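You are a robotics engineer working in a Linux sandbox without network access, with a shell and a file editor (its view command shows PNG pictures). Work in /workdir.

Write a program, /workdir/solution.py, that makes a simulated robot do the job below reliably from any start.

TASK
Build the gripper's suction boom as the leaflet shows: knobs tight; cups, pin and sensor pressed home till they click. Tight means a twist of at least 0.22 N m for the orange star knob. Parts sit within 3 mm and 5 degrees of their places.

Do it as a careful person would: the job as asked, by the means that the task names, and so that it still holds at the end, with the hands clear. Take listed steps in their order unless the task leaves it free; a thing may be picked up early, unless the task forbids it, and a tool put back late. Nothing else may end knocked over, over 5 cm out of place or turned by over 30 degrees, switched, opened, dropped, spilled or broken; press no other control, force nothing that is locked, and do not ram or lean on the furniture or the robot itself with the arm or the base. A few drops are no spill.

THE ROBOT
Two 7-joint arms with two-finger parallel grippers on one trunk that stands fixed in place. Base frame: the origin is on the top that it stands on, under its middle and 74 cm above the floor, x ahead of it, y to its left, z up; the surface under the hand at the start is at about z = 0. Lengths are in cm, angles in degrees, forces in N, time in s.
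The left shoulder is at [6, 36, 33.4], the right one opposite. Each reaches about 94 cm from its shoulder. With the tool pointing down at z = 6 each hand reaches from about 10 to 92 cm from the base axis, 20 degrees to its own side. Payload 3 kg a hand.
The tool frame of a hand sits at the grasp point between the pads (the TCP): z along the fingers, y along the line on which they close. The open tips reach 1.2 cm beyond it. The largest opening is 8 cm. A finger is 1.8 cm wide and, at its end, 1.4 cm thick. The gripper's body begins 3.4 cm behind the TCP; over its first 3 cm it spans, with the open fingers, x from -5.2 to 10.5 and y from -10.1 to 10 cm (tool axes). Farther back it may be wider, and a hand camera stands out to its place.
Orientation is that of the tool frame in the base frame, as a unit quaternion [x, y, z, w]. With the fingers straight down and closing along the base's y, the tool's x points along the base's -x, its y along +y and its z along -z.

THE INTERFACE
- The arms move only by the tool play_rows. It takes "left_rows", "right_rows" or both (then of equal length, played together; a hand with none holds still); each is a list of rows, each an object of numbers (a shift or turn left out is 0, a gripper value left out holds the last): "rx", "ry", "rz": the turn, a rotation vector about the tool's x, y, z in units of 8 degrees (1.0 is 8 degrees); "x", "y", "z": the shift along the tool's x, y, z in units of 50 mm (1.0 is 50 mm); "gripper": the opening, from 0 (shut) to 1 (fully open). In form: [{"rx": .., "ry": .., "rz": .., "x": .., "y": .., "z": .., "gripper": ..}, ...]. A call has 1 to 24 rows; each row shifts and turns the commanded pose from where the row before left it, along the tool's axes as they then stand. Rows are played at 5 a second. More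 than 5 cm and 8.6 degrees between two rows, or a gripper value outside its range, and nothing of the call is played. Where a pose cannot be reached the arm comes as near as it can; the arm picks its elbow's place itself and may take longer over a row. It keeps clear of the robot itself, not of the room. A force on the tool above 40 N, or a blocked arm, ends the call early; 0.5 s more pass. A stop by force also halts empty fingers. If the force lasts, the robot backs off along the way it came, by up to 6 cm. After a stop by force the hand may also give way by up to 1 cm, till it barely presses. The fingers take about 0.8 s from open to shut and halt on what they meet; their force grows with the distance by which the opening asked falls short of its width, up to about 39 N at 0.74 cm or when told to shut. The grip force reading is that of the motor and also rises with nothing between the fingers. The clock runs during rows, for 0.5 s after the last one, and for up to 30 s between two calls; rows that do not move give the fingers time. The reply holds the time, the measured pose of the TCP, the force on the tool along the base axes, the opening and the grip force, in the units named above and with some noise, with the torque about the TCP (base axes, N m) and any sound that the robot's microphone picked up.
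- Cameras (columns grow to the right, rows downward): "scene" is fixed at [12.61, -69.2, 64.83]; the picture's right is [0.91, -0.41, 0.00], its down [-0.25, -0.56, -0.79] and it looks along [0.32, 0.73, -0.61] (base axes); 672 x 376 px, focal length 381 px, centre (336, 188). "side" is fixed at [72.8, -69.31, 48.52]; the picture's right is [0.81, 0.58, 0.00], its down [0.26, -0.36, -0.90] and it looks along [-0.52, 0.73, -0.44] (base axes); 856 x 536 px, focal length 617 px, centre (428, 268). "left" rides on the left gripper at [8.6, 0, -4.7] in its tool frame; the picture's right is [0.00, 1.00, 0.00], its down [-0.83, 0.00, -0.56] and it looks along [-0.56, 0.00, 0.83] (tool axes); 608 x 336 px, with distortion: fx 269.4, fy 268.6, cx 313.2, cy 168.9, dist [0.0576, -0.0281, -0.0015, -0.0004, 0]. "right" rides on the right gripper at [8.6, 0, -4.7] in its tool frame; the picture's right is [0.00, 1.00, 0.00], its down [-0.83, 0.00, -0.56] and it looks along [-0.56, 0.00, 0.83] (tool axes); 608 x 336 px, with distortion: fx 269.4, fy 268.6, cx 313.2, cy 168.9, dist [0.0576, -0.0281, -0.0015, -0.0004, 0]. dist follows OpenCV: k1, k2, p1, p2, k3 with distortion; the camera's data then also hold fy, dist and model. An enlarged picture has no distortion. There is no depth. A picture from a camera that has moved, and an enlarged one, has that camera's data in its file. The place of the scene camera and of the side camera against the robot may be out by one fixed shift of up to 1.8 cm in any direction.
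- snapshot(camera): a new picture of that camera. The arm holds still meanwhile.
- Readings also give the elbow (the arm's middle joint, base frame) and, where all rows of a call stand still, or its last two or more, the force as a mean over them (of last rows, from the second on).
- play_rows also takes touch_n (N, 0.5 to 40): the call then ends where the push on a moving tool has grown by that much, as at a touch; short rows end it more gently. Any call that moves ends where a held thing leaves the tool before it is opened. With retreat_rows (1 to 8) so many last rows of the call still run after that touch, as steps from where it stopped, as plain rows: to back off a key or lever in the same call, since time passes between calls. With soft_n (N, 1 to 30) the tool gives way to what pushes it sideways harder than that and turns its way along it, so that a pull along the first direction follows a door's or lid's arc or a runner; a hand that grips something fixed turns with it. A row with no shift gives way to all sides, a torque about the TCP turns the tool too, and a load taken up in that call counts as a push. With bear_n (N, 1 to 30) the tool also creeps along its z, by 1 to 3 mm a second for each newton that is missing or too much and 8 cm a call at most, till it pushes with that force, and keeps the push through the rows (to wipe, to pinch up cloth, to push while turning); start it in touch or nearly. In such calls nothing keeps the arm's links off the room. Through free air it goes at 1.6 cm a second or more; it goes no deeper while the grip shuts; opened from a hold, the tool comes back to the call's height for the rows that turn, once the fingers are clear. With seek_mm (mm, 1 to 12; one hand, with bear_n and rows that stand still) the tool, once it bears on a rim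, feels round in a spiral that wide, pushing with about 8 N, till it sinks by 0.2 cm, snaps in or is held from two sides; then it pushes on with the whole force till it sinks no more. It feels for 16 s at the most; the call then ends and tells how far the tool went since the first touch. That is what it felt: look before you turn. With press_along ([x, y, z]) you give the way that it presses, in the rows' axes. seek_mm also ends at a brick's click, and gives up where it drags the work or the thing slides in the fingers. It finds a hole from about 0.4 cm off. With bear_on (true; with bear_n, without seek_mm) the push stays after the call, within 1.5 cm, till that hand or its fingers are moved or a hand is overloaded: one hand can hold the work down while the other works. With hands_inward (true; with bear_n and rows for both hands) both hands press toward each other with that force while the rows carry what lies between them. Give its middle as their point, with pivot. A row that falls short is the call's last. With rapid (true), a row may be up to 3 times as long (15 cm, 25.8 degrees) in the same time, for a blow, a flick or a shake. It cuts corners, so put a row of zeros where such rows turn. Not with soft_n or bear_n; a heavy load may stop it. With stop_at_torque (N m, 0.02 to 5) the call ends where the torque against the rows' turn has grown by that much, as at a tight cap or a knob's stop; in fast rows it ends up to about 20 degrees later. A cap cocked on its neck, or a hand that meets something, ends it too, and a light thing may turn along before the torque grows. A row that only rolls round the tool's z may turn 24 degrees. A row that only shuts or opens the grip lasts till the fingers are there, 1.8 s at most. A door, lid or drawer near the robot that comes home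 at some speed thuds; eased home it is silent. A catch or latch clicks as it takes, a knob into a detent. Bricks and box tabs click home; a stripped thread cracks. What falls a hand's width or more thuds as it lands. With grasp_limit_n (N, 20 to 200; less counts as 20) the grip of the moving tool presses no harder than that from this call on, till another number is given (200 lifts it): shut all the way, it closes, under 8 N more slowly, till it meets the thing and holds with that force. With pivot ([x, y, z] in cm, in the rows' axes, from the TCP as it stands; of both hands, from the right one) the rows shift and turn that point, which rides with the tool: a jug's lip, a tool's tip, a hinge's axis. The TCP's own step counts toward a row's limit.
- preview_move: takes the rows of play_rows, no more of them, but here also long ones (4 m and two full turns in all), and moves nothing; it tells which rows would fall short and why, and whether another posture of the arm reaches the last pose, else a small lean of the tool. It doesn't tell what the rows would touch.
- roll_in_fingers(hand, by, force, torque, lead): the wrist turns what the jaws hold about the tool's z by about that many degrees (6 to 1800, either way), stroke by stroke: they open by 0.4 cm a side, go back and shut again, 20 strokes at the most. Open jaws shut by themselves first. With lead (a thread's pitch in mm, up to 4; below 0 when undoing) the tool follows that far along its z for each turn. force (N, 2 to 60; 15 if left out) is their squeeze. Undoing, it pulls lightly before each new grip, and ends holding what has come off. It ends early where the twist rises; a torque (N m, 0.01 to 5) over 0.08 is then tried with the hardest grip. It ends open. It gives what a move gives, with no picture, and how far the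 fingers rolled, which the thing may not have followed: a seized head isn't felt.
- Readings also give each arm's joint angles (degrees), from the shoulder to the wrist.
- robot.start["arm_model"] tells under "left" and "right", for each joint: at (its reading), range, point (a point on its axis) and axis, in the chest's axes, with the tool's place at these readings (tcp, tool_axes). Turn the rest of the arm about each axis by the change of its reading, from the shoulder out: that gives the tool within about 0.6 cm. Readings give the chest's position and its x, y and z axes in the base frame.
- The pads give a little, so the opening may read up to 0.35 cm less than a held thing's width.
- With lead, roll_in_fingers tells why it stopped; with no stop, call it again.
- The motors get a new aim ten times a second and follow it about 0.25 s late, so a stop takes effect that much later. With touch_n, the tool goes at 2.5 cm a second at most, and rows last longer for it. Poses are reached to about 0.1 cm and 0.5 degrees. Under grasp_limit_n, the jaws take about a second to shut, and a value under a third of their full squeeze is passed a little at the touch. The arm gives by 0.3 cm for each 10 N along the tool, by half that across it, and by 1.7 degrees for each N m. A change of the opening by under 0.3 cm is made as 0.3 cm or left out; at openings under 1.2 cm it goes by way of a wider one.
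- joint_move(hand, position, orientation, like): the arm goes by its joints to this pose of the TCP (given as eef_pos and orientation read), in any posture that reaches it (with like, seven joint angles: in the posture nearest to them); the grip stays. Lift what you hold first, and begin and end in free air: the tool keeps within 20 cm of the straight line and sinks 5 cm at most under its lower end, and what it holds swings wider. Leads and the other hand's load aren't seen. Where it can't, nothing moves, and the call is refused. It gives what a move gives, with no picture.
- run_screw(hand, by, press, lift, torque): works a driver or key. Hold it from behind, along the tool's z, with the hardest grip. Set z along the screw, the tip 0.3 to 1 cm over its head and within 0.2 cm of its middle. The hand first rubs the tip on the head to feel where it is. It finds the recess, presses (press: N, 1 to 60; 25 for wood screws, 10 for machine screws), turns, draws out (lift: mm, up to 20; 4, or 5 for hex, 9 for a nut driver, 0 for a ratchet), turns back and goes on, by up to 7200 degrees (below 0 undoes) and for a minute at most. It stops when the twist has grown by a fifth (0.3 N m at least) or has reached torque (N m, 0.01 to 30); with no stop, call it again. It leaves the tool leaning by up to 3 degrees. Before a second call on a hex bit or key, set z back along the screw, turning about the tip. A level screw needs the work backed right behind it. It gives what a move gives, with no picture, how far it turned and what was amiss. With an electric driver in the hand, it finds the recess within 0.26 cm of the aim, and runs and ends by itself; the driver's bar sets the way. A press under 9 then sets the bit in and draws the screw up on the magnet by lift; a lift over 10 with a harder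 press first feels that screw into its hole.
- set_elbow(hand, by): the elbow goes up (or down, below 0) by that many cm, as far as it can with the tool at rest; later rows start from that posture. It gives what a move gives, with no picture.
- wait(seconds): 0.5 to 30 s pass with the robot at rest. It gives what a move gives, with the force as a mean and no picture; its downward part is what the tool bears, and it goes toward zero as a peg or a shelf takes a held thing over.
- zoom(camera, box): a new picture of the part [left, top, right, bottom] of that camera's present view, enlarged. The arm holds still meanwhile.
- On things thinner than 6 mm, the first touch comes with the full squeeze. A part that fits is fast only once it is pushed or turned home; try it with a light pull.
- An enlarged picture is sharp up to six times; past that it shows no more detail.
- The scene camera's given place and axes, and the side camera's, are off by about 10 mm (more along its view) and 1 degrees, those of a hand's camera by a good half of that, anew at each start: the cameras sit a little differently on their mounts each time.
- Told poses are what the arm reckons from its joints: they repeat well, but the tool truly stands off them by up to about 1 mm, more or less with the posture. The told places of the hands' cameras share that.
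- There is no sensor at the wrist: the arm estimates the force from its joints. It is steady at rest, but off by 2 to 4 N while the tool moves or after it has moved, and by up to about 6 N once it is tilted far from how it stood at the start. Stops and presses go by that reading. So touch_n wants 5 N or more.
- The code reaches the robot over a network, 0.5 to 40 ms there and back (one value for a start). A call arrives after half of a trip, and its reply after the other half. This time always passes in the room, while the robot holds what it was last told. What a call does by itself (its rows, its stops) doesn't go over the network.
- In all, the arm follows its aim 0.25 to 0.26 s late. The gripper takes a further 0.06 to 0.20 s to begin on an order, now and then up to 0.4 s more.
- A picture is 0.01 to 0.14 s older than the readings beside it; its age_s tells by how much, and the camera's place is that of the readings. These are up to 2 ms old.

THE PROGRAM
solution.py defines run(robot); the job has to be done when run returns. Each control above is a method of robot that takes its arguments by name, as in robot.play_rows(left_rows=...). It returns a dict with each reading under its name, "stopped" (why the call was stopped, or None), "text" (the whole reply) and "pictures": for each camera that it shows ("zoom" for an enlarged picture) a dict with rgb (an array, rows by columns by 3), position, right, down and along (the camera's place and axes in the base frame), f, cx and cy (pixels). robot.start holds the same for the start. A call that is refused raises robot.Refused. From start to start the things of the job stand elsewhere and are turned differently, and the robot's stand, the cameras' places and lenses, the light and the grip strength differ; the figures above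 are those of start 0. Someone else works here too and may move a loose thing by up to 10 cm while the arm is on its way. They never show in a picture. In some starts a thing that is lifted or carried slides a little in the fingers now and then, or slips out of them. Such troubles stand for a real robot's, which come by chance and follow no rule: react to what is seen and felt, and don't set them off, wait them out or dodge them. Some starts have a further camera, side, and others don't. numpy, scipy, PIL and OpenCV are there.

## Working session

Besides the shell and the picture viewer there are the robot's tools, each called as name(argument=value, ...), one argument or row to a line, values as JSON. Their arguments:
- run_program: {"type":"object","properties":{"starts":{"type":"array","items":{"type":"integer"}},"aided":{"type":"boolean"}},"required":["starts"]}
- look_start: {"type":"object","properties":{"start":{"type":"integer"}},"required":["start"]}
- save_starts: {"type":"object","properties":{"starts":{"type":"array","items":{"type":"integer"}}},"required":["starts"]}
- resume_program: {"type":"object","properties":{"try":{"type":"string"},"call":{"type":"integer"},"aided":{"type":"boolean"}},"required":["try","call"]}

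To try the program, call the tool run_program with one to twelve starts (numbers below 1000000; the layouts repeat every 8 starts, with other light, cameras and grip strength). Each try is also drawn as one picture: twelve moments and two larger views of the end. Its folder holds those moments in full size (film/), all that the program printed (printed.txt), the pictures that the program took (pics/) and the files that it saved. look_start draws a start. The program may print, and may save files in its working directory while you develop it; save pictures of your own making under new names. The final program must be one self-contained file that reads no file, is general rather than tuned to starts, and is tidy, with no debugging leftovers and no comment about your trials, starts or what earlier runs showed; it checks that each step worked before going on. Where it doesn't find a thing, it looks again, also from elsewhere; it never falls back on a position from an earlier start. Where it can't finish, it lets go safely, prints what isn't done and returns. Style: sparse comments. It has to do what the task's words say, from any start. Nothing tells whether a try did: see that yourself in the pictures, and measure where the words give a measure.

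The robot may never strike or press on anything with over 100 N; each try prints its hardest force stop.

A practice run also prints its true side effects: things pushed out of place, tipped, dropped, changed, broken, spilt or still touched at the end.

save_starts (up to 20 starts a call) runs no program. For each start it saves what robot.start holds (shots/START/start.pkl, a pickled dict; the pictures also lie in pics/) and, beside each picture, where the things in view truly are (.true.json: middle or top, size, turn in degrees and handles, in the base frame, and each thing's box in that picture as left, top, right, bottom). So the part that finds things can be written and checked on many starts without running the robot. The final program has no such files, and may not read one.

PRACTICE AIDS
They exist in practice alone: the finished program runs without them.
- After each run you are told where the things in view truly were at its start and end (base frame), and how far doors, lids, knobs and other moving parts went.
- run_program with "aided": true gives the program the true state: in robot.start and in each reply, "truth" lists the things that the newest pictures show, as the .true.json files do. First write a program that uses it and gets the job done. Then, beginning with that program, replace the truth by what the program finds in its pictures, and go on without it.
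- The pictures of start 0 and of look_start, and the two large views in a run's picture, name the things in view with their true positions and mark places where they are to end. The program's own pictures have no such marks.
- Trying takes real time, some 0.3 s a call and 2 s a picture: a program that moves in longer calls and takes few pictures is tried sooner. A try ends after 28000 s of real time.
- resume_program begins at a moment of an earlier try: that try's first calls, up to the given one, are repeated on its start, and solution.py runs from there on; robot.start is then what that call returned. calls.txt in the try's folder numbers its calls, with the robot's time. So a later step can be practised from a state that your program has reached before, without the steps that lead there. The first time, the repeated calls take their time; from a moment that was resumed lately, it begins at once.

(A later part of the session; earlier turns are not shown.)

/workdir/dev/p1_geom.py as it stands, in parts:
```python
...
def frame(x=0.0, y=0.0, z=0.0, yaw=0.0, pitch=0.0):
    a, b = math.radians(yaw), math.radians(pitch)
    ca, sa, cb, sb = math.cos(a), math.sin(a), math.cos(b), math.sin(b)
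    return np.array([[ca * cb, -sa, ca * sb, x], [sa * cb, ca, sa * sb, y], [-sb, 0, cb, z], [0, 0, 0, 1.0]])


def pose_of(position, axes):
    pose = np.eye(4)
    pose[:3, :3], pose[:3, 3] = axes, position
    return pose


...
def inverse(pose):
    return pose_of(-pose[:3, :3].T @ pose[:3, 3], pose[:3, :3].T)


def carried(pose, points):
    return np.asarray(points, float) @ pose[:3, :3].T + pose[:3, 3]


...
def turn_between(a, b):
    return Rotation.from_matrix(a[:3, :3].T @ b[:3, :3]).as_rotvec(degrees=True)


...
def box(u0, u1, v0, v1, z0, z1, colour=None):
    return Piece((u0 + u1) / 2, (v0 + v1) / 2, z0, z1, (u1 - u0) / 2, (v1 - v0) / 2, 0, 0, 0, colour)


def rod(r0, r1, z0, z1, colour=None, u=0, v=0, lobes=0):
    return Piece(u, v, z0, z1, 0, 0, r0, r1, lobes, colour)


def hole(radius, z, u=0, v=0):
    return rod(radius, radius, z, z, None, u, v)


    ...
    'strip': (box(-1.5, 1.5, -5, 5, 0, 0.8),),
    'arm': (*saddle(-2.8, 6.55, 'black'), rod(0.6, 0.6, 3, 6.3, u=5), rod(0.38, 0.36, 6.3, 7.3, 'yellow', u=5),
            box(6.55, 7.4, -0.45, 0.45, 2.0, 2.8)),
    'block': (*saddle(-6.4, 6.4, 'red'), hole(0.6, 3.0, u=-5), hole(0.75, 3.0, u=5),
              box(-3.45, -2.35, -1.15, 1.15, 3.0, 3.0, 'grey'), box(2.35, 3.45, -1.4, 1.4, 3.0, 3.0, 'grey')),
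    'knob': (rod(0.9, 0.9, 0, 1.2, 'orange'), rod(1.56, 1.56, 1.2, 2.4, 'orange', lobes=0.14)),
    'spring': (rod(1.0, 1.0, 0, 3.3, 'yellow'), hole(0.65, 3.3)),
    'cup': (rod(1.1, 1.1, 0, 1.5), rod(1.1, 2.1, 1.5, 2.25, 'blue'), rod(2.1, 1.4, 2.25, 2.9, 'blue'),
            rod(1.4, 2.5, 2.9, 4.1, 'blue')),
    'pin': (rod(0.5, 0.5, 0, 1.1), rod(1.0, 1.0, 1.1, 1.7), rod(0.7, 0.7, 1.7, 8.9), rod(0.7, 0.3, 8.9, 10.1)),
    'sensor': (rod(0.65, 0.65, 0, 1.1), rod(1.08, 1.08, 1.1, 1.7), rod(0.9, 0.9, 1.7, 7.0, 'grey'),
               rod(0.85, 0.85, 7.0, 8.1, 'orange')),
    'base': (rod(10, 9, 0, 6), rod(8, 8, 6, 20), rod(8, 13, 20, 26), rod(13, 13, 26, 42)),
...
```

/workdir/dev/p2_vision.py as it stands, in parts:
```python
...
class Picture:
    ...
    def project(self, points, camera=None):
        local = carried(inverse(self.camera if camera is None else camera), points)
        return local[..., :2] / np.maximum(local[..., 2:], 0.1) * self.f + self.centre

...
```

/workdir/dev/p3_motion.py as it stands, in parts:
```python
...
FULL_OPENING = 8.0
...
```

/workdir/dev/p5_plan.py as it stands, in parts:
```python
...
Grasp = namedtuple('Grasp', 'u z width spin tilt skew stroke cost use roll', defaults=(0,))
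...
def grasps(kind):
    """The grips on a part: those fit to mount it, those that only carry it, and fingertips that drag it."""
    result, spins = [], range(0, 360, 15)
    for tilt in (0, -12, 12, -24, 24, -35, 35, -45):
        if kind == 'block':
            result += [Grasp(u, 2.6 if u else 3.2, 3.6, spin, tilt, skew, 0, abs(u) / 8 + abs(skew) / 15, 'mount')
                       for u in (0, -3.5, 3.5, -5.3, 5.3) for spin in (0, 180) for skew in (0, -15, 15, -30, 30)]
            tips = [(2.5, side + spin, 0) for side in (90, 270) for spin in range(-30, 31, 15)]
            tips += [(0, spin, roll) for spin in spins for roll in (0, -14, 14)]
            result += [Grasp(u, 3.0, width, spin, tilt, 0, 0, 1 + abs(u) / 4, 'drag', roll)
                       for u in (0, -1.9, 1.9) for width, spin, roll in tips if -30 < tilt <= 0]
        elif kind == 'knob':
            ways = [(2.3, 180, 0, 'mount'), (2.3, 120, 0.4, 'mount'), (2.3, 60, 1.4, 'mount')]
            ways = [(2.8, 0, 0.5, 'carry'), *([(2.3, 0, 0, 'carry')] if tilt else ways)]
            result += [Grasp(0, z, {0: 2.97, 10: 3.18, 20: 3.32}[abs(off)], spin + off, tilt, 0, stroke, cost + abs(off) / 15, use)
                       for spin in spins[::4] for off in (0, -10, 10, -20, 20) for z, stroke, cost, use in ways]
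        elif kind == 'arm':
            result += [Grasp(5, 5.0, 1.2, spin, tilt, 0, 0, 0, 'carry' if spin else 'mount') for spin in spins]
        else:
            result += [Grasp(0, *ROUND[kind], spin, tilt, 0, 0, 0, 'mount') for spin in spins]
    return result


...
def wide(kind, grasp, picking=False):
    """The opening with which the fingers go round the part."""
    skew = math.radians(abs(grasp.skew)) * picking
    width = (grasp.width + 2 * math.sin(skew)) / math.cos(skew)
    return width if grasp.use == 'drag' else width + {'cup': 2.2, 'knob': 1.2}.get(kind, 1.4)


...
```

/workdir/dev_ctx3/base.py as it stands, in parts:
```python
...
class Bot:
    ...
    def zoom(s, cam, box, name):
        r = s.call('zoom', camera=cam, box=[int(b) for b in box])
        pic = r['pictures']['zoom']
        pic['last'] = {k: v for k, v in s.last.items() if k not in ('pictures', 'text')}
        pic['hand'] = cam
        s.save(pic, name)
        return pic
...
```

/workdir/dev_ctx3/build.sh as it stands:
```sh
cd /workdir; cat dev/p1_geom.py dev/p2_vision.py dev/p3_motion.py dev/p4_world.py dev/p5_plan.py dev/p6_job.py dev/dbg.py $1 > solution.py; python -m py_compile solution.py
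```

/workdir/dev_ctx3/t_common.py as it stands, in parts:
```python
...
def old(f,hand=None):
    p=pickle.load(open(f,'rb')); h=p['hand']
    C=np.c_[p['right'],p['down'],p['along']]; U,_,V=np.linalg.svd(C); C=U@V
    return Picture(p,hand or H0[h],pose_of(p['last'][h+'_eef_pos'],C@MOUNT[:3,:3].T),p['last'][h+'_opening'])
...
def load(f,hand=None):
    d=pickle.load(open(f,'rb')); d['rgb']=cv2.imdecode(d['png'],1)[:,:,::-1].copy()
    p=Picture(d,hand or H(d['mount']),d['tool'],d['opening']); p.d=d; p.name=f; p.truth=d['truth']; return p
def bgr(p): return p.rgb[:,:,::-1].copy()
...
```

```bash
cd /workdir; cat > dev/t11.py <<'E'
exec(open('dev/t_common.py').read())
best=[]
L=frame(53.7,-1,0.3,0.3,30)
for f in glob.glob('runs/01[1-5]_start0/[ap]*.pkl'):
    try: p=load(f)
    except Exception:
        try: p=old(f)
        except Exception: continue
    c=carried(L,[(0,a,b) for a in(-20,-10,0,10,20) for b in(1,15,29)]); px=p.project(c)
    ok=((px>0)&(px<p.size)).all(1).mean(); best.append((round(ok,1),np.ptp(px[:,0])*np.ptp(px[:,1])*ok,f))
print(sorted(best)[::-1][:6])
E
python dev/t11.py; ls runs/011_start0/pics runs/010_start0/pics runs/009_start0/pics | head -40
```

```text
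[(np.float64(0.7), np.float64(73577.16919064586), 'runs/015_start0/p0011.pkl'), (np.float64(0.7), np.float64(73119.3084047815), 'runs/014_start0/p0025.pkl'), (np.float64(0.7), np.float64(72943.60776623832), 'runs/014_start0/p0011.pkl'), (np.float64(0.7), np.float64(72932.85579846126), 'runs/015_start0/p0025.pkl'), (np.float64(0.4), np.float64(280857.98316162336), 'runs/011_start0/a1.pkl'), (np.float64(0.3), np.float64(154401.02853536795), 'runs/014_start0/p0166.pkl')]
runs/009_start0/pics:
000_left.json
000_left.png
000_right.json
000_right.png
000_scene.json
000_scene.png
000_side.json
000_side.png
023_side.json
023_side.png
026_side.json
026_side.png
032_side.json
032_side.png
038_side.json
038_side.png
040_side.json
040_side.png
042_side.json
042_side.png
044_side.json
044_side.png
047_side.json
047_side.png
049_side.json
049_side.png
051_side.json
051_side.png
053_side.json
053_side.png
056_side.json
056_side.png
058_side.json
058_side.png
060_side.json
060_side.png
062_side.json
062_side.png
065_side.json
```

```bash
cd /workdir; cat > dev/t11.py <<'E'
exec(open('dev/t_common.py').read())
L=frame(53.7,-1,0.3,0.3,30)
acc=None
v,z=np.meshgrid(np.linspace(21,-21,1260),np.linspace(30,0,900))
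P=carried(L,np.stack([0*v,v,z],-1))
ims=[]
for f in ['runs/015_start0/p0025.pkl','runs/015_start0/p0011.pkl']+sorted(glob.glob('runs/011_start0/a*.pkl')):
    try: p=load(f)
    except Exception: p=old(f)
    m=p.project(P).astype(np.float32); im=cv2.remap(bgr(p),m,None,cv2.INTER_CUBIC); ok=((m>1)&(m<p.size-2)).all(2); print(f,ok.mean())
    acc=im if acc is None else np.where(ok[...,None],im,acc)
cv2.imwrite('tmp/a.png',acc)
E
python dev/t11.py
```

```text
runs/015_start0/p0025.pkl 0.5503095238095238
runs/015_start0/p0011.pkl 0.5489929453262786
runs/011_start0/a0.pkl 0.0001146384479717813
runs/011_start0/a1.pkl 0.3287257495590829
runs/011_start0/a2.pkl 0.1322336860670194Traceback (most recent call last):
  File "/workdir/dev/t11.py", line 8, in <module>
    try: p=load(f)
           ~~~~^^^
  File "<string>", line 23, in load
KeyError: 'png'

During handling of the above exception, another exception occurred:

Traceback (most recent call last):
  File "/workdir/dev/t11.py", line 9, in <module>
    except Exception: p=old(f)
                        ~~~^^^
  File "<string>", line 14, in old
KeyError: 'side'
```

View /workdir/tmp/a.png

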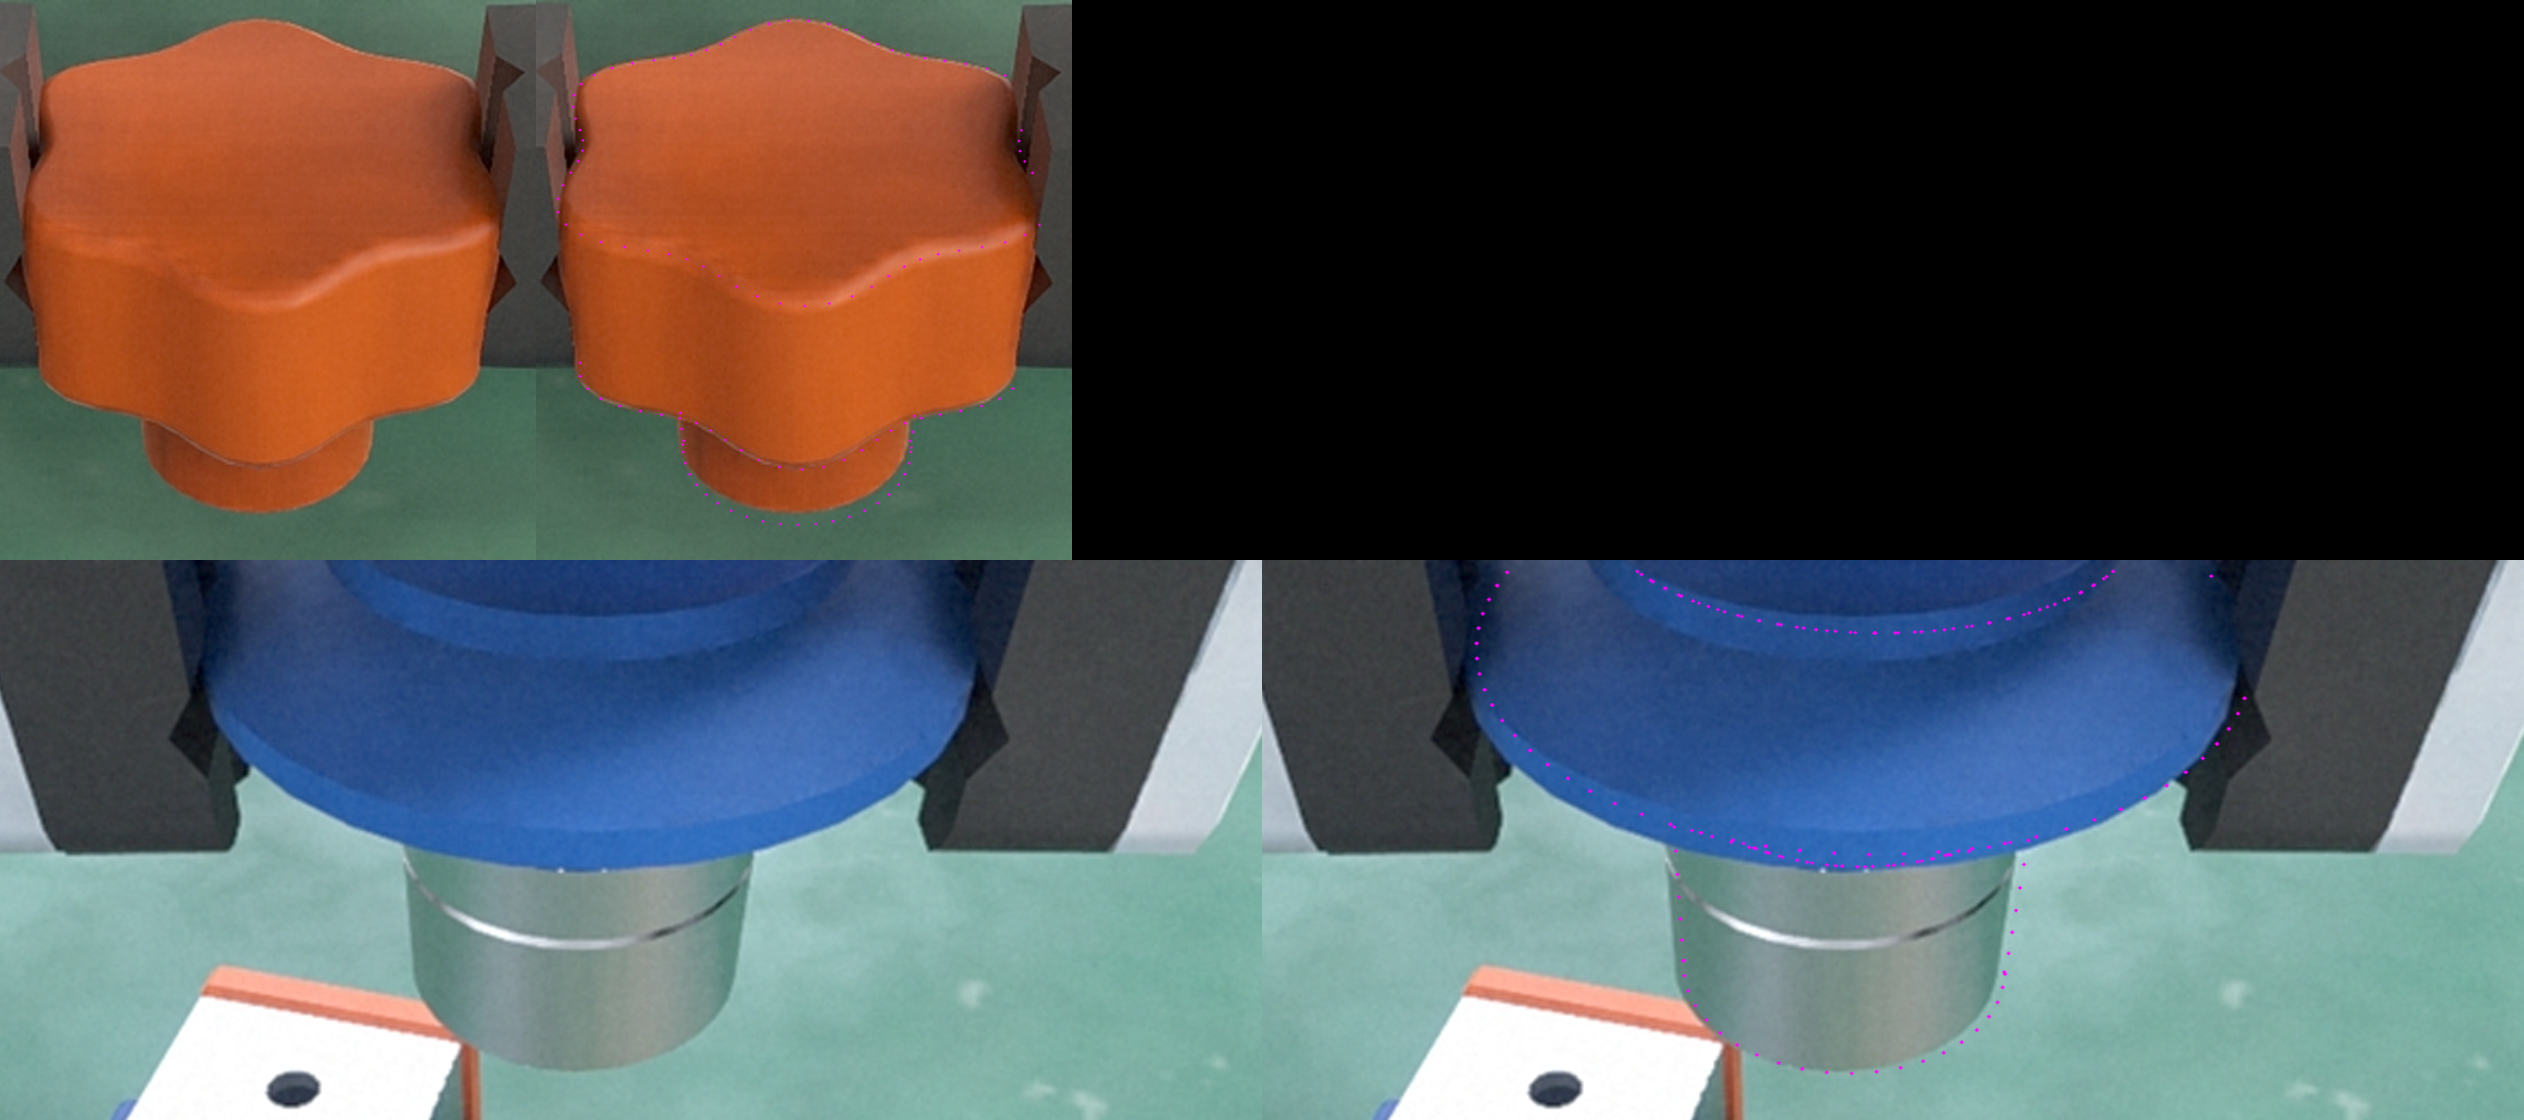

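```bash
cd /workdir; sed -i "s#sorted(glob.glob('runs/011_start0/a\*.pkl'))#['runs/011_start0/a1.pkl','runs/011_start0/a2.pkl']#" dev/t11.py; python dev/t11.py && python -c "
import cv2; im=cv2.imread('tmp/a.png'); cv2.imwrite('tmp/a.png',cv2.resize(im,None,fx=.8,fy=.8,interpolation=cv2.INTER_AREA))"
```

```text
runs/015_start0/p0025.pkl 0.5503095238095238
runs/015_start0/p0011.pkl 0.5489929453262786
runs/011_start0/a1.pkl 0.3287257495590829
runs/011_start0/a2.pkl 0.1322336860670194
```

View /workdir/tmp/a.png

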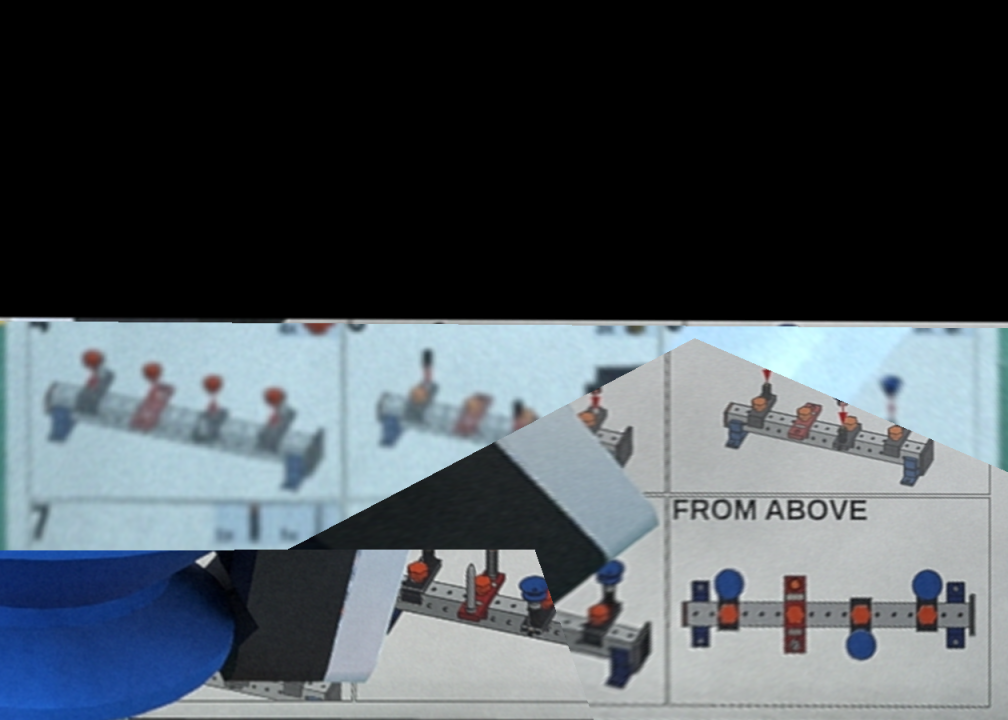

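```bash
cd /workdir; awk '$1>=247 && $1<=292' runs/022_start2/log.txt | grep -v -E "PIC|truth|preview" | cut -c1-330 | head -40
```

```text
248 384    l 24  [30.77, -27.82, 10.43] yaw -115 lean 12 F [0.0, 0.4, 0.5] Tz 0.11 op 2.59 0.0  
249 384 LAST [-0.01 -0.05] [ 0.53  0.77 93.38]
250 386    l 1  [30.77, -27.82, 10.42] yaw -115 lean 12 F [-0.2, 0.3, 0.5] Tz 0.11 op 2.59 0.0  
251 389    l 15 {'touch_n': 8} [30.81, -27.84, 4.53] yaw -115 lean 12 F [-1.1, 0.7, 0.6] Tz 0.02 op 2.59 0.1  
252 392    l 10 {'bear_n': 9, 'bear_on': True} [30.88, -27.86, 4.41] yaw -115 lean 12 F [-1.8, 0.7, 8.7] Tz 0.08 op 2.59 0.1  
253 395    l 23 {'bear_n': 9, 'bear_on': True} [31.87, -28.0, 4.41] yaw -99 lean 12 F [-1.4, 1.2, 0.9] Tz 0.02 op 2.59 0.2 stopped in row 14 (left hand): the force on the tool passed its limit at 40 N (the readings are from after the stop) 
254 397    l 7  [31.88, -28.0, 10.44] yaw -99 lean 12 F [-1.5, 0.5, -0.1] Tz 0.04 op 2.59 0.0  
256 402    l 22  [35.27, -29.26, 15.02] yaw -0 lean 34 F [-0.3, 3.4, 0.4] Tz 0.25 op 2.59 0.2  
258 402 EXAMINE block [ 29.99 -29.3    0.    20.54   0.  ] -> [ 29.82 -29.07   0.     6.     0.  ] [ 0.61  0.99 63.51]
261 410    l 3  [35.16, -29.02, 15.02] yaw -0 lean 34 F [-0.1, 3.0, 0.7] Tz 0.22 op 2.59 0.0  
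263 410 EXAMINE block [ 29.82 -29.07   0.     6.     0.  ] -> [ 29.85 -29.08   0.     5.9    0.  ] [ 0.62  0.98 63.51]
264 410 PLAN block left stage 9.69 Grasp(u=0, z=3.0, width=2.5, spin=240, tilt=-12, skew=0, stroke=0, cost=1.0, use='drag', roll=0) [0. 0. 1.] [ 28.49 -28.47   0.    65.9    0.  ]
266 423    l 24  [30.21, -28.5, 10.42] yaw -114 lean 12 F [0.1, 0.6, -1.1] Tz 0.07 op 2.59 0.1  
267 423 LAST [-0.01 -0.05] [ 0.53  0.8  89.03]
268 424    l 1  [30.14, -28.51, 10.39] yaw -114 lean 12 F [-0.8, 0.7, 0.0] Tz 0.0 op 2.59 0.1  
269 428    l 15 {'touch_n': 8} [30.19, -28.58, 4.54] yaw -114 lean 12 F [-1.0, 0.5, -2.2] Tz 0.08 op 2.59 0.1  
270 430    l 10 {'bear_n': 9, 'bear_on': True} [30.17, -28.55, 4.38] yaw -114 lean 12 F [-2.7, 0.7, 9.0] Tz 0.22 op 2.62 1.5  
271 436    l 24 {'bear_n': 9, 'bear_on': True} [28.33, -27.78, 4.43] yaw -72 lean 12 F [-0.9, 0.7, -0.4] Tz 0.16 op 2.59 0.0 stopped in row 24 (left hand): the force on the tool passed its limit at 40 N (the readings are from after the stop) 
272 438    l 7  [28.38, -27.79, 10.43] yaw -72 lean 12 F [-0.4, 0.1, 0.2] Tz -0.07 op 2.59 0.0  
274 441    l 16  [33.81, -28.33, 15.03] yaw 0 lean 34 F [-0.7, 4.9, 1.6] Tz 0.4 op 2.59 0.0  
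275 441 GONE block [ 28.53 -28.38   0.    48.4    0.  ]
275 441 block [ 28.63 -28.85   0.    11.52   0.  ] 0.86 [ 0.6   0.97 64.09] True
275 441 TROUBLE something has been moved
278 450    l 3  [33.86, -28.8, 15.05] yaw 0 lean 34 F [-0.3, 3.0, 1.5] Tz 0.39 op 2.59 0.1  
280 450 EXAMINE block [ 28.63 -28.85   0.    11.52   0.  ] -> [ 28.63 -28.83   0.    11.44   0.  ] [ 0.62  0.98 63.51]
281 450 PLAN block left stage 11.73 Grasp(u=1.9, z=3.0, width=2.5, spin=255, tilt=-12, skew=0, stroke=0, cost=1.475, use='drag', roll=0) [0. 0. 1.] [ 31.57 -28.23   0.    51.44   0.  ]
283 461    l 20  [30.56, -27.85, 10.4] yaw -94 lean 12 F [-1.2, 0.5, -0.4] Tz -0.03 op 2.59 0.1  
284 461 LAST [ 0.02 -0.06] [ 0.5   0.85 89.03]
285 463    l 1  [30.56, -27.84, 10.41] yaw -94 lean 12 F [-1.2, 0.6, -0.4] Tz -0.03 op 2.59 0.0  
286 466    l 15 {'touch_n': 8} [30.5, -27.85, 4.58] yaw -94 lean 12 F [-0.5, 0.7, 0.4] Tz 0.13 op 2.59 0.0  
287 469    l 10 {'bear_n': 9, 'bear_on': True} [30.52, -27.79, 4.4] yaw -93 lean 12 F [-2.5, 3.5, 10.8] Tz 0.05 op 2.59 0.0  
288 473    l 24 {'bear_n': 9, 'bear_on': True} [33.15, -26.74, 4.42] yaw -75 lean 12 F [-0.8, 0.4, 0.2] Tz 0.0 op 2.59 0.0 stopped in row 20 (left hand): the force on the tool passed its limit at 40 N (the readings are from after the stop) 
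289 475    l 7  [33.19, -26.77, 10.42] yaw -75 lean 12 F [-1.6, 1.3, -0.9] Tz 0.2 op 2.59 0.1  
291 480    l 24  [29.88, -24.44, 14.14] yaw 151 lean 25 F [-0.2, 2.6, -0.8] Tz 0.01 op 2.59 0.1  
292 482    l 8  [29.04, -23.76, 15.02] yaw 120 lean 34 F [-0.6, 3.4, -0.6] Tz -0.02 op 2.59 0.0  
```

```bash
cd /workdir; cp -r dev dev_ctx4; python - <<'E'
import re
p='dev/p5_plan.py'; s=open(p).read()
s=s.replace("""            result += [Grasp(u, 2.6 if u else 3.2, 3.6, spin, tilt, skew, 0, abs(u) / 8 + abs(skew) / 15, 'mount')
                       for u in (0, -3.5, 3.5, -5.3, 5.3) for spin in (0, 180) for skew in (0, -15, 15, -30, 30)]
""","""            result += [Grasp(u, 3.2 if abs(u) < 3 else 2.9, 3.6, spin, tilt, skew, 0, abs(u) / 8 + abs(skew) / 20, 'mount')
                       for u in np.linspace(-5.2, 5.2, 13).round(1) for spin in (0, 180) for skew in range(-48, 49, 8)
                       if abs(u) + abs(skew) / 19 < 5.3]
""")
s=s.replace("""    return width if grasp.use == 'drag' else width + {'cup': 2.2, 'knob': 1.2}.get(kind, 1.4)""","""    return width if grasp.use == 'drag' else min(FULL_OPENING, width + {'cup': 2.2, 'knob': 1.2}.get(kind, 1.4))""")
s=s.replace("0, 0, 1 + abs(u) / 4, 'drag', roll)","0, 0, 12 + abs(u) / 4, 'drag', roll)")
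open(p,'w').write(s)
p='dev/p1_geom.py'; s=open(p).read()
s=s.replace("rod(0.9, 0.9, 0, 1.2, 'orange'), rod(1.56, 1.56, 1.2, 2.4, 'orange', lobes=0.14)","rod(0.89, 0.89, 0.06, 1.18, 'orange'), rod(1.56, 1.56, 1.18, 2.35, 'orange', lobes=0.14)")
s=s.replace("rod(1.0, 1.0, 0, 3.3, 'yellow'), hole(0.65, 3.3)","rod(1.0, 1.0, 0.04, 3.26, 'yellow'), hole(0.65, 3.26)")
s=s.replace("""rod(1.1, 1.1, 0, 1.5), rod(1.1, 2.1, 1.5, 2.25, 'blue'), rod(2.1, 1.4, 2.25, 2.9, 'blue'),
            rod(1.4, 2.5, 2.9, 4.1, 'blue')""","""rod(1.11, 1.11, 0.05, 1.5), rod(1.1, 2.08, 1.5, 2.1, 'blue'), rod(2.08, 2.08, 2.1, 2.31, 'blue'),
            rod(2.08, 1.42, 2.31, 2.75, 'blue'), rod(1.42, 1.42, 2.75, 2.94, 'blue'), rod(1.42, 2.5, 2.94, 4.06, 'blue')""")
s=s.replace("rod(0.6, 0.6, 3, 6.3, u=5), rod(0.38, 0.36, 6.3, 7.3, 'yellow', u=5)","rod(0.6, 0.6, 3, 6.25, u=5), rod(0.38, 0.28, 6.25, 7.25, 'yellow', u=5)").replace("box(6.55, 7.4,","box(6.55, 7.33,")
s=s.replace("rod(0.5, 0.5, 0, 1.1), rod(1.0, 1.0, 1.1, 1.7), rod(0.7, 0.7, 1.7, 8.9), rod(0.7, 0.3, 8.9, 10.1)","rod(0.5, 0.5, 0, 1.1), rod(1.0, 1.0, 1.1, 1.58), rod(0.7, 0.7, 1.58, 8.8), rod(0.7, 0.3, 8.8, 10.1)")
s=s.replace("""rod(0.65, 0.65, 0, 1.1), rod(1.08, 1.08, 1.1, 1.7), rod(0.9, 0.9, 1.7, 7.0, 'grey'),
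               rod(0.85, 0.85, 7.0, 8.1, 'orange')""","""rod(0.63, 0.63, 0, 1.1), rod(1.08, 1.08, 1.1, 1.64), rod(0.9, 0.9, 1.64, 7.03, 'grey'),
               rod(0.85, 0.85, 7.03, 8.0, 'orange')""")
open(p,'w').write(s)
E
export OMP_NUM_THREADS=1 OPENBLAS_NUM_THREADS=1; timeout 560 python -u dev/sim.py -1 0 1 2 3 > tmp/o1.txt 2>&1 & timeout 560 python -u dev/sim.py -1 4 5 6 7 > tmp/o2.txt 2>&1; wait; cat tmp/o1.txt tmp/o2.txt
```

```text
L 0 [0. 0.] [ 26.  -28.3  -1. ]
  block l DRAG c19.7 u1.9 sp240 ti-12 sk0 st0 ro0 w2.5 [ 26.  -28.3  -1. ] [ 26.1 -25.3  -1. ] 20s
  block l M c3.4 u-2.6 sp180 ti0 sk0 st0 ro0 w3.6 [ 26.1 -25.3  -1. ]  1s
  total 21s [19]
L 1 [-5. 15.] [ 24.  -10.5 -24. ]
  block l DRAG c16.9 u0 sp300 ti-12 sk0 st0 ro0 w2.5 [ 24.  -10.5 -24. ] [ 30.4 -13.3 -44. ] 16s
  block r M c2.2 u-0.9 sp180 ti0 sk0 st0 ro0 w3.6 [ 30.4 -13.3 -44. ]  1s
  total 17s [19]
L 2 [0. 0.] [ 28.7 -28.5   5. ]
  block l M c6.7 u1.7 sp180 ti-12 sk40 st0 ro0 w3.6 [ 28.7 -28.5   5. ]  9s
  total 9s [19]
L 3 [ 0. 10.] [ 15.3 -15.1 -15. ]
  block r M c4.2 u-2.6 sp0 ti-35 sk24 st0 ro0 w3.6 [ 15.3 -15.1 -15. ]  3s
  total 3s [19]
L 4 [0. 5.] [ 26.1 -22.2 -21. ]
  block l M c5.2 u0 sp0 ti0 sk-48 st0 ro0 w3.6 [ 26.1 -22.2 -21. ]  12s
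  total 12s [23]
L 5 [  0. -10.] [ 28.1 -38.5  -6. ]
  block r DRAG c24.6 u1.9 sp315 ti-12 sk0 st0 ro-14 w0 [ 28.1 -38.5  -6. ] [ 30.8 -37.3  -6. ] 13s
  block r STAGE c8.6 u5.2 sp0 ti-12 sk0 st0 ro0 w3.6 [ 30.8 -37.3  -6. ] [  46.   33. -150.] 9s
  block l M c1.3 u0 sp180 ti0 sk0 st0 ro0 w3.6 [  46.   33. -150.]  1s
  total 23s [31, 16]
L 6 [  0. -10.] [ 32.3 -33.4   2. ]
  block r DRAG c22.5 u1.9 sp300 ti-24 sk0 st0 ro0 w2.5 [ 32.3 -33.4   2. ] [ 32.4 -36.4   2. ] 8s
  block r STAGE c8.4 u4.3 sp0 ti0 sk0 st0 ro0 w3.6 [ 32.4 -36.4   2. ] [16.  5.  0.] 10s
  block l M c1.8 u2.6 sp0 ti0 sk0 st0 ro0 w3.6 [16.  5.  0.]  1s
  total 19s [24, 13]
L 7 [0. 0.] [ 28.5 -27.2  22. ]
  block l M c5.8 u2.6 sp180 ti-24 sk40 st0 ro0 w3.6 [ 28.5 -27.2  22. ]  8s
  total 8s [19]
```

```bash
cd /workdir; sed -n 248,256p runs/022_start2/calls.txt | cut -c1-400; python - <<'E'
import pickle
s=pickle.load(open('shots/2/start.pkl','rb'))
print(s.keys()); print(s['pictures'].keys())
import numpy as np
np.set_printoptions(precision=2,suppress=True)
print({k:np.array(v) for k,v in s['arm_model']['left'].items()})
E
```

```text
248 384.1 s play_rows
249 384.1 s zoom
250 385.6 s play_rows
251 389.1 s play_rows
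252 391.6 s play_rows
253 394.8 s play_rows
254 396.7 s play_rows
255 396.7 s preview_move
256 401.6 s play_rows
dict_keys(['stopped', 'text', 'clock', 'left_eef_pos', 'left_orientation', 'left_wrist_force', 'left_torque', 'left_opening', 'left_grip_force', 'left_joint angles', 'left_elbow', 'right_eef_pos', 'right_orientation', 'right_wrist_force', 'right_torque', 'right_opening', 'right_grip_force', 'right_joint angles', 'right_elbow', 'chest position', 'chest axes', 'pictures', 'arm_model'])
dict_keys(['scene', 'right', 'left', 'side'])
{'at': array([ 12.97,  -6.9 ,   5.17, 135.52,   0.79,  51.33,  17.59]), 'range': array([[-164.,  164.],
       [ -99.,   99.],
       [-164.,  164.],
       [   6.,  174.],
       [-164.,  164.],
       [ -33.,  179.],
       [-209.,  119.]]), 'point': array([[ 6.  , 36.  ,  0.  ],
       [ 6.  , 36.  ,  0.  ],
       [ 2.3 , 36.85, 31.37],
       [10.08, 34.3 , 32.36],
       [43.54, 23.56, 14.82],
       [43.54, 23.56, 14.82],
       [51.94, 20.89,  4.12]]), 'axis': array([[ 0.  ,  0.  , -1.  ],
       [ 0.22,  0.97,  0.  ],
       [ 0.12, -0.03, -0.99],
       [ 0.31,  0.95,  0.01],
       [-0.74,  0.24,  0.62],
       [ 0.3 ,  0.95,  0.  ],
       [-0.  ,  0.  ,  1.  ]]), 'slides': array([False, False, False, False, False, False, False]), 'tcp': array([51.94, 20.89, -5.88]), 'tool_axes': array([[-1.,  0., -0.],
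       [ 0.,  1., -0.],
       [ 0., -0., -1.]])}
```

```bash
cd /workdir; cat dev/p1_geom.py dev/p3_motion.py > solution.py; cat >> solution.py <<'E'
def run(robot):
    np.set_printoptions(precision=2,suppress=True)
    r=robot.start
    def show(r): print(r['left_eef_pos'],r['left_wrist_force'],r['left_elbow'],r['left_joint angles'],(r['stopped'] or '')[:80])
    show(r)
    for k in range(6):
        pose=pose_of(r['left_eef_pos'],Rotation.from_quat(r['left_orientation']).as_matrix())
        nxt=pose_of(pose[:3,3]+(0.1,0,0),(frame(yaw=1.5)@pose)[:3,:3])
        v=np.r_[carried(inverse(pose),nxt[:3,3])/5,turn_between(pose,nxt)/8]
        r=robot.play_rows(left_rows=[dict(zip(('x','y','z','rx','ry','rz'),v.tolist()))]*4,bear_n=9,bear_on=True); show(r)
        if k in(1,3) or r['stopped']: robot.snapshot(camera='scene'); robot.zoom(camera='side',box=[150,150,500,500]) 
        if r['stopped']: break
E
```

```text
(no output)
```

resume_program(
  try="022_start2",
  call=252,
)

```text
start 2: the program ran to its end; ended at 400 s after 10 calls; force stops 0; side effects: sb block is still touched; picture: runs/023_start2/film.png
truly, at the start (base frame, cm): black cup arm middle [29.2, 33.1, 3.7], turned -96.0 degrees; yellow stem spring middle [50.0, 24.2, 1.7], turned -117.0 degrees; black cup arm middle [24.5, 40.8, 3.7], turned -93.0 degrees; yellow stem spring middle [48.3, 33.0, 1.7], turned -63.0 degrees; black cup arm middle [34.3, 49.0, 3.7], turned -103.0 degrees; yellow stem spring middle [47.5, 42.1, 1.7], turned -62.0 degrees; red locator block middle [28.7, -28.5, 1.5], turned -85.0 degrees; blue bellows cup middle [43.0, -19.0, 2.9], turned -90.0 degrees; blue bellows cup middle [43.0, -27.0, 2.9], turned -90.0 degrees; blue bellows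 cup middle [43.0, -35.0, 2.9], turned -90.0 degrees; tall locating pin middle [26.0, -37.0, 5.6], turned -90.0 degrees; orange-tipped sensor middle [32.0, -37.0, 4.6], turned -90.0 degrees; orange star knob middle [36.7, 9.4, 1.2], turned -123.0 degrees; orange star knob middle [44.0, 12.4, 1.2], turned -106.0 degrees; orange star knob middle [38.8, 0.6, 1.2], turned -110.0 degrees; orange star knob middle [36.6, -7.3, 1.2], turned -126.0 degrees
truly, at the end (base frame, cm): black cup arm middle [32.3, -13.6, 8.9], turned -90.0 degrees; yellow stem spring middle [50.0, 24.2, 1.7], turned -117.0 degrees; black cup arm middle [27.7, -2.5, 8.9], turned 90.0 degrees; yellow stem spring middle [48.3, 33.0, 1.7], turned -63.0 degrees; black cup arm middle [32.3, 19.5, 8.9], turned -90.0 degrees; yellow stem spring middle [47.5, 42.1, 1.7], turned -62.0 degrees; red locator block middle [30.4, -29.5, 1.5], turned -68.0 degrees; blue bellows cup middle [43.0, -19.0, 2.9], turned -90.0 degrees; blue bellows cup middle [43.0, -27.0, 2.9], turned -90.0 degrees; blue bellows cup middle [43.0, -35.0, 2.9], turned -90.0 degrees; tall locating pin middle [26.0, -37.0, 5.6], turned -90.0 degrees; orange-tipped sensor middle [32.0, -37.0, 4.6], turned -90.0 degrees; orange star knob middle [43.9, 6.9, 1.2], turned 120.0 degrees; orange star knob middle [41.9, 27.0, 1.2], turned -150.0 degrees; orange star knob middle [38.8, 0.6, 1.2], turned -110.0 degrees; orange star knob middle [44.1, -6.9, 1.2], turned -60.0 degrees
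[30.85, -27.87, 4.4] [-1.8, 0.7, 8.7] [20.71, 9.89, 46.31] [55.4, 52.8, 19.3, 83.0, -28.4, 57.7, -29.0] 
[31.21, -27.83, 4.37] [-2.3, -1.2, 6.8] [20.8, 9.8, 46.12] [55.5, 53.1, 18.8, 82.0, -26.7, 58.5, -24.7] 
[31.5, -27.89, 4.4] [-2.1, -0.9, 7.9] [20.8, 9.59, 45.8] [55.9, 53.7, 18.2, 80.5, -25.0, 59.7, -20.5] 
[31.92, -27.91, 4.41] [-3.8, 1.7, 9.6] [20.91, 9.6, 45.5] [55.9, 54.2, 17.6, 79.4, -23.0, 60.3, -15.9] 
[32.31, -27.86, 4.38] [-4.5, 1.0, 10.4] [20.99, 9.5, 45.3] [56.0, 54.6, 17.0, 78.3, -21.3, 61.1, -11.7] 
[32.73, -27.87, 4.41] [-2.7, -0.1, 5.5] [21.1, 9.42, 44.99] [56.0, 55.1, 16.4, 77.1, -19.6, 61.9, -7.4] 
[33.11, -27.88, 4.39] [-3.2, -0.9, 9.4] [21.3, 9.5, 44.89] [55.8, 55.3, 16.0, 76.7, -17.7, 61.7, -2.9]
```

```bash
cd /workdir; awk '$1>=302 && $1<=800' runs/022_start0/log.txt | grep -v -E "PIC|truth|preview|NO ROUTE" | cut -c1-250 | head -44; awk '$1>=302 && $1<=800' runs/022_start0/log.txt | grep preview | cut -d' ' -f3- | sed 's/[0-9.]\+/N/g' | sort | uniq -c | sort -rn | head -5
```

```text
302 490 PLAN block left mount 4.45 Grasp(u=3.5, z=2.6, width=3.6, spin=180, tilt=-24, skew=15, stroke=0, cost=1.4375, use='mount', roll=0) [0. 0. 1.] [30.04  8.51  5.2   0.    0.  ]
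304 496    l 24  [31.71, -26.24, 8.5] yaw -123 lean 24 F [-0.2, -1.0, 0.1] Tz -0.03 op 5.71 0.0  
305 497    l 2  [31.71, -26.25, 8.5] yaw -123 lean 24 F [-0.4, -1.2, 0.0] Tz 0.02 op 5.71 0.0  
306 497 LAST [-0.01 -0.02] [ 0.63  0.84 72.5 ]
307 498    l 1  [31.71, -26.24, 8.49] yaw -123 lean 24 F [-0.3, -1.0, 0.2] Tz 0.04 op 5.71 0.0  
308 501    l 12 {'touch_n': 8} [31.81, -26.21, 2.64] yaw -123 lean 24 F [0.3, -0.2, -1.0] Tz -0.12 op 5.71 0.0  
309 502    l 2  [31.82, -26.2, 2.61] yaw -123 lean 24 F [0.3, -0.2, -1.2] Tz -0.12 op 5.71 0.0  
310 503    l 3 {'grasp_limit_n': 200} [31.81, -26.2, 2.61] yaw -123 lean 24 F [0.4, -0.7, -1.0] Tz -0.1 op 3.6 38.5  
311 505    l 5  [31.74, -26.16, 4.05] yaw -123 lean 24 F [0.2, -0.4, -3.1] Tz -0.01 op 3.6 38.9  
312 506    l 4  [31.77, -26.26, 8.62] yaw -123 lean 24 F [0.2, 0.0, -2.5] Tz -0.01 op 3.6 38.8  
314 508    l 24  [31.82, -26.17, 12.82] yaw -123 lean 24 F [0.9, 0.3, -2.0] Tz 0.05 op 3.6 39.3  {'left hand out of reach, approached as far as the arm can': 'row 3 (row 3: the arm would meet the other arm; short by 0.8 cm and 0.0 degrees)'}
314 508 TROUBLE the left hand was stopped: out of reach
316 510    l 6  [31.8, -26.22, 5.66] yaw -123 lean 24 F [0.3, -0.7, -2.1] Tz 0.02 op 3.6 38.6  
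317 510 HOLD block [-0.    0.01  0.  ] [ 0.   -0.   -0.03] [ 0.16  0.71 32.77]
317 510 HOLD block [ 0.32  0.01 -0.04] [-0.11 -1.03  0.16] [ 0.51  0.76 29.  ]
318 512    l 4  [31.85, -25.94, 3.47] yaw -123 lean 25 F [-0.6, 0.0, -2.2] Tz -0.01 op 3.6 39.4  
319 515    l 13 {'touch_n': 6.0} [31.96, -25.9, 2.76] yaw -123 lean 25 F [-0.4, 0.1, -2.5] Tz -0.05 op 3.6 39.1  
320 516    l 3  [31.96, -25.9, 2.76] yaw -123 lean 25 F [-0.3, 0.0, -0.8] Tz -0.02 op 5.0 0.1  
321 518    l 6  [31.93, -25.92, 7.78] yaw -123 lean 25 F [0.3, 0.1, -1.6] Tz -0.07 op 5.0 0.0  
530 518 TROUBLE the left hand finds no place to look from
739 518 TROUBLE the left hand finds no place to look from
760 530    l 24  [55.1, 5.97, 36.0] yaw -65 lean 13 F [0.0, 0.5, -0.5] Tz 0.03 op 5.0 0.0  
761 534    l 24  [55.43, 34.81, 36.18] yaw -20 lean 8 F [-0.1, 0.1, -0.4] Tz -0.03 op 5.0 0.0 stopped in row 12 (left hand): the arm was blocked (forearm on something outside) {'the left forearm leant on something, up to 180 N': '', 'hardest press of
761 534 TROUBLE the left hand was stopped: stopped in row 12 (left hand): the arm was blocked (forearm on something outside); the commanded pose is now the measured one
763 536    l 15  [55.08, 35.87, 36.48] yaw -18 lean 8 F [0.6, 0.0, -1.3] Tz 0.07 op 5.0 0.0 stopped in row 2 (left hand): the arm was blocked (forearm on something outside) {'the left forearm leant on something, up to 140 N': '', 'hardest press of ba
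763 536 TROUBLE the left hand was stopped: stopped in row 2 (left hand): the arm was blocked (forearm on something outside); the commanded pose is now the measured one
765 539    l 15  [55.02, 35.85, 36.48] yaw -18 lean 8 F [-0.1, 0.4, -0.5] Tz 0.19 op 5.0 0.0 stopped in row 2 (left hand): the arm was blocked (forearm on something outside) {'the left forearm leant on something, up to 42 N': '', 'hardest press of ba
765 539 TROUBLE the left hand was stopped: stopped in row 2 (left hand): the arm was blocked (forearm on something outside); the commanded pose is now the measured one
767 541    l 15  [54.44, 36.84, 36.6] yaw -16 lean 7 F [-0.1, -0.2, -1.7] Tz 0.08 op 5.0 0.1 stopped in row 3 (left hand): the arm was blocked (forearm on something outside) {'the left forearm leant on something, up to 272 N': '', 'hardest press of b
767 541 TROUBLE the left hand was stopped: stopped in row 3 (left hand): the arm was blocked (forearm on something outside); the commanded pose is now the measured one
769 545    l 15  [54.45, 36.87, 36.77] yaw -16 lean 7 F [-0.4, -0.5, -1.1] Tz 0.05 op 5.0 0.1 stopped in row 2 (left hand): the arm was blocked (forearm on something outside) {'the left forearm leant on something, up to 69 N': '', 'hardest press of b
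769 545 TROUBLE the left hand was stopped: stopped in row 2 (left hand): the arm was blocked (forearm on something outside); the commanded pose is now the measured one
771 547    l 15  [53.85, 38.39, 36.9] yaw -13 lean 7 F [0.1, -0.2, -0.8] Tz 0.1 op 5.0 0.0 stopped in row 3 (left hand): the arm was blocked (forearm on something outside) {'the left forearm leant on something, up to 173 N': '', 'hardest press of bas
771 547 TROUBLE the left hand was stopped: stopped in row 3 (left hand): the arm was blocked (forearm on something outside); the commanded pose is now the measured one
774 554    l 24  [29.64, -6.77, 19.33] yaw -75 lean 34 F [0.2, 0.2, -0.6] Tz 0.05 op 5.0 0.0  {'the left forearm leant on something, up to 9 N': '', 'hardest press of base, trunk or arm so far': '260 N'}
775 554 EXAMINE arm [  30.07   -2.47    5.2  -180.      0.  ] -> [ 30.07  -2.47   5.2  179.73   0.  ] [ 0.41  0.99 57.2 ]
777 558    l 20  [52.5, 25.25, 12.22] yaw -60 lean 34 F [-1.0, 0.1, -0.7] Tz -0.12 op 5.0 0.0  {'hardest press of base, trunk or arm so far': '260 N'}
779 558 EXAMINE knob [ 50.04  29.     0.   100.     0.  ] -> [50.06 28.96  0.   98.26  0.  ] [ 0.7   1.   10.95]
780 558 PLAN knob left mount 1.64 Grasp(u=0, z=2.3, width=2.97, spin=180, tilt=0, skew=0, stroke=60, cost=1.4, use='mount', roll=0) [0. 0. 1.] [30.07 -2.47  8.2  59.73  0.  ]
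782 562    l 8  [50.35, 28.27, 8.79] yaw -80 lean 3 F [-0.5, -0.2, -0.6] Tz -0.22 op 4.2 0.1 stopped in row 7 (left hand): the arm was blocked (forearm on something outside) {'the left forearm leant on something, up to 127 N': '', 'hardest press of b
782 562 TROUBLE the left hand was stopped: stopped in row 7 (left hand): the arm was blocked (forearm on something outside); the commanded pose is now the measured one
785 567    l 20  [25.21, -5.87, 19.27] yaw -135 lean 34 F [-0.1, 0.0, -1.9] Tz 0.01 op 4.2 0.1  {'hardest press of base, trunk or arm so far': '260 N'}
786 567 EXAMINE arm [ 30.07  -2.47   5.2  179.73   0.  ] -> [ 30.07  -2.48   5.2  179.73   0.  ] [ 0.42  1.   57.46]
788 573    l 22  [52.59, 25.29, 12.27] yaw -60 lean 34 F [-0.1, 0.6, 0.1] Tz -0.03 op 4.2 0.1  {'hardest press of base, trunk or arm so far': '260 N'}
    188   preview left hand would fall short: row N, N (row N: the arm would meet the other arm; short by N cm and N degrees; another posture of the arm reaches the last pose)
     72   preview left hand would fall short: row N, N, N, N (row N: the arm would meet the other arm; short by N cm and N degrees; another posture of the arm reaches the last pose)
     68   preview left hand would fall short: row N, N, N (row N: the arm would meet the other arm; short by N cm and N degrees; another posture of the arm reaches the last pose)
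     58   preview left hand would fall short: row N, N, N, N, N (row N: the arm would meet the other arm; short by N cm and N degrees; another posture of the arm reaches the last pose)
     45   preview left hand would fall short: row N, N, N, N, N, N (row N: the arm would meet the other arm; short by N cm and N degrees; another posture of the arm reaches the last po
```

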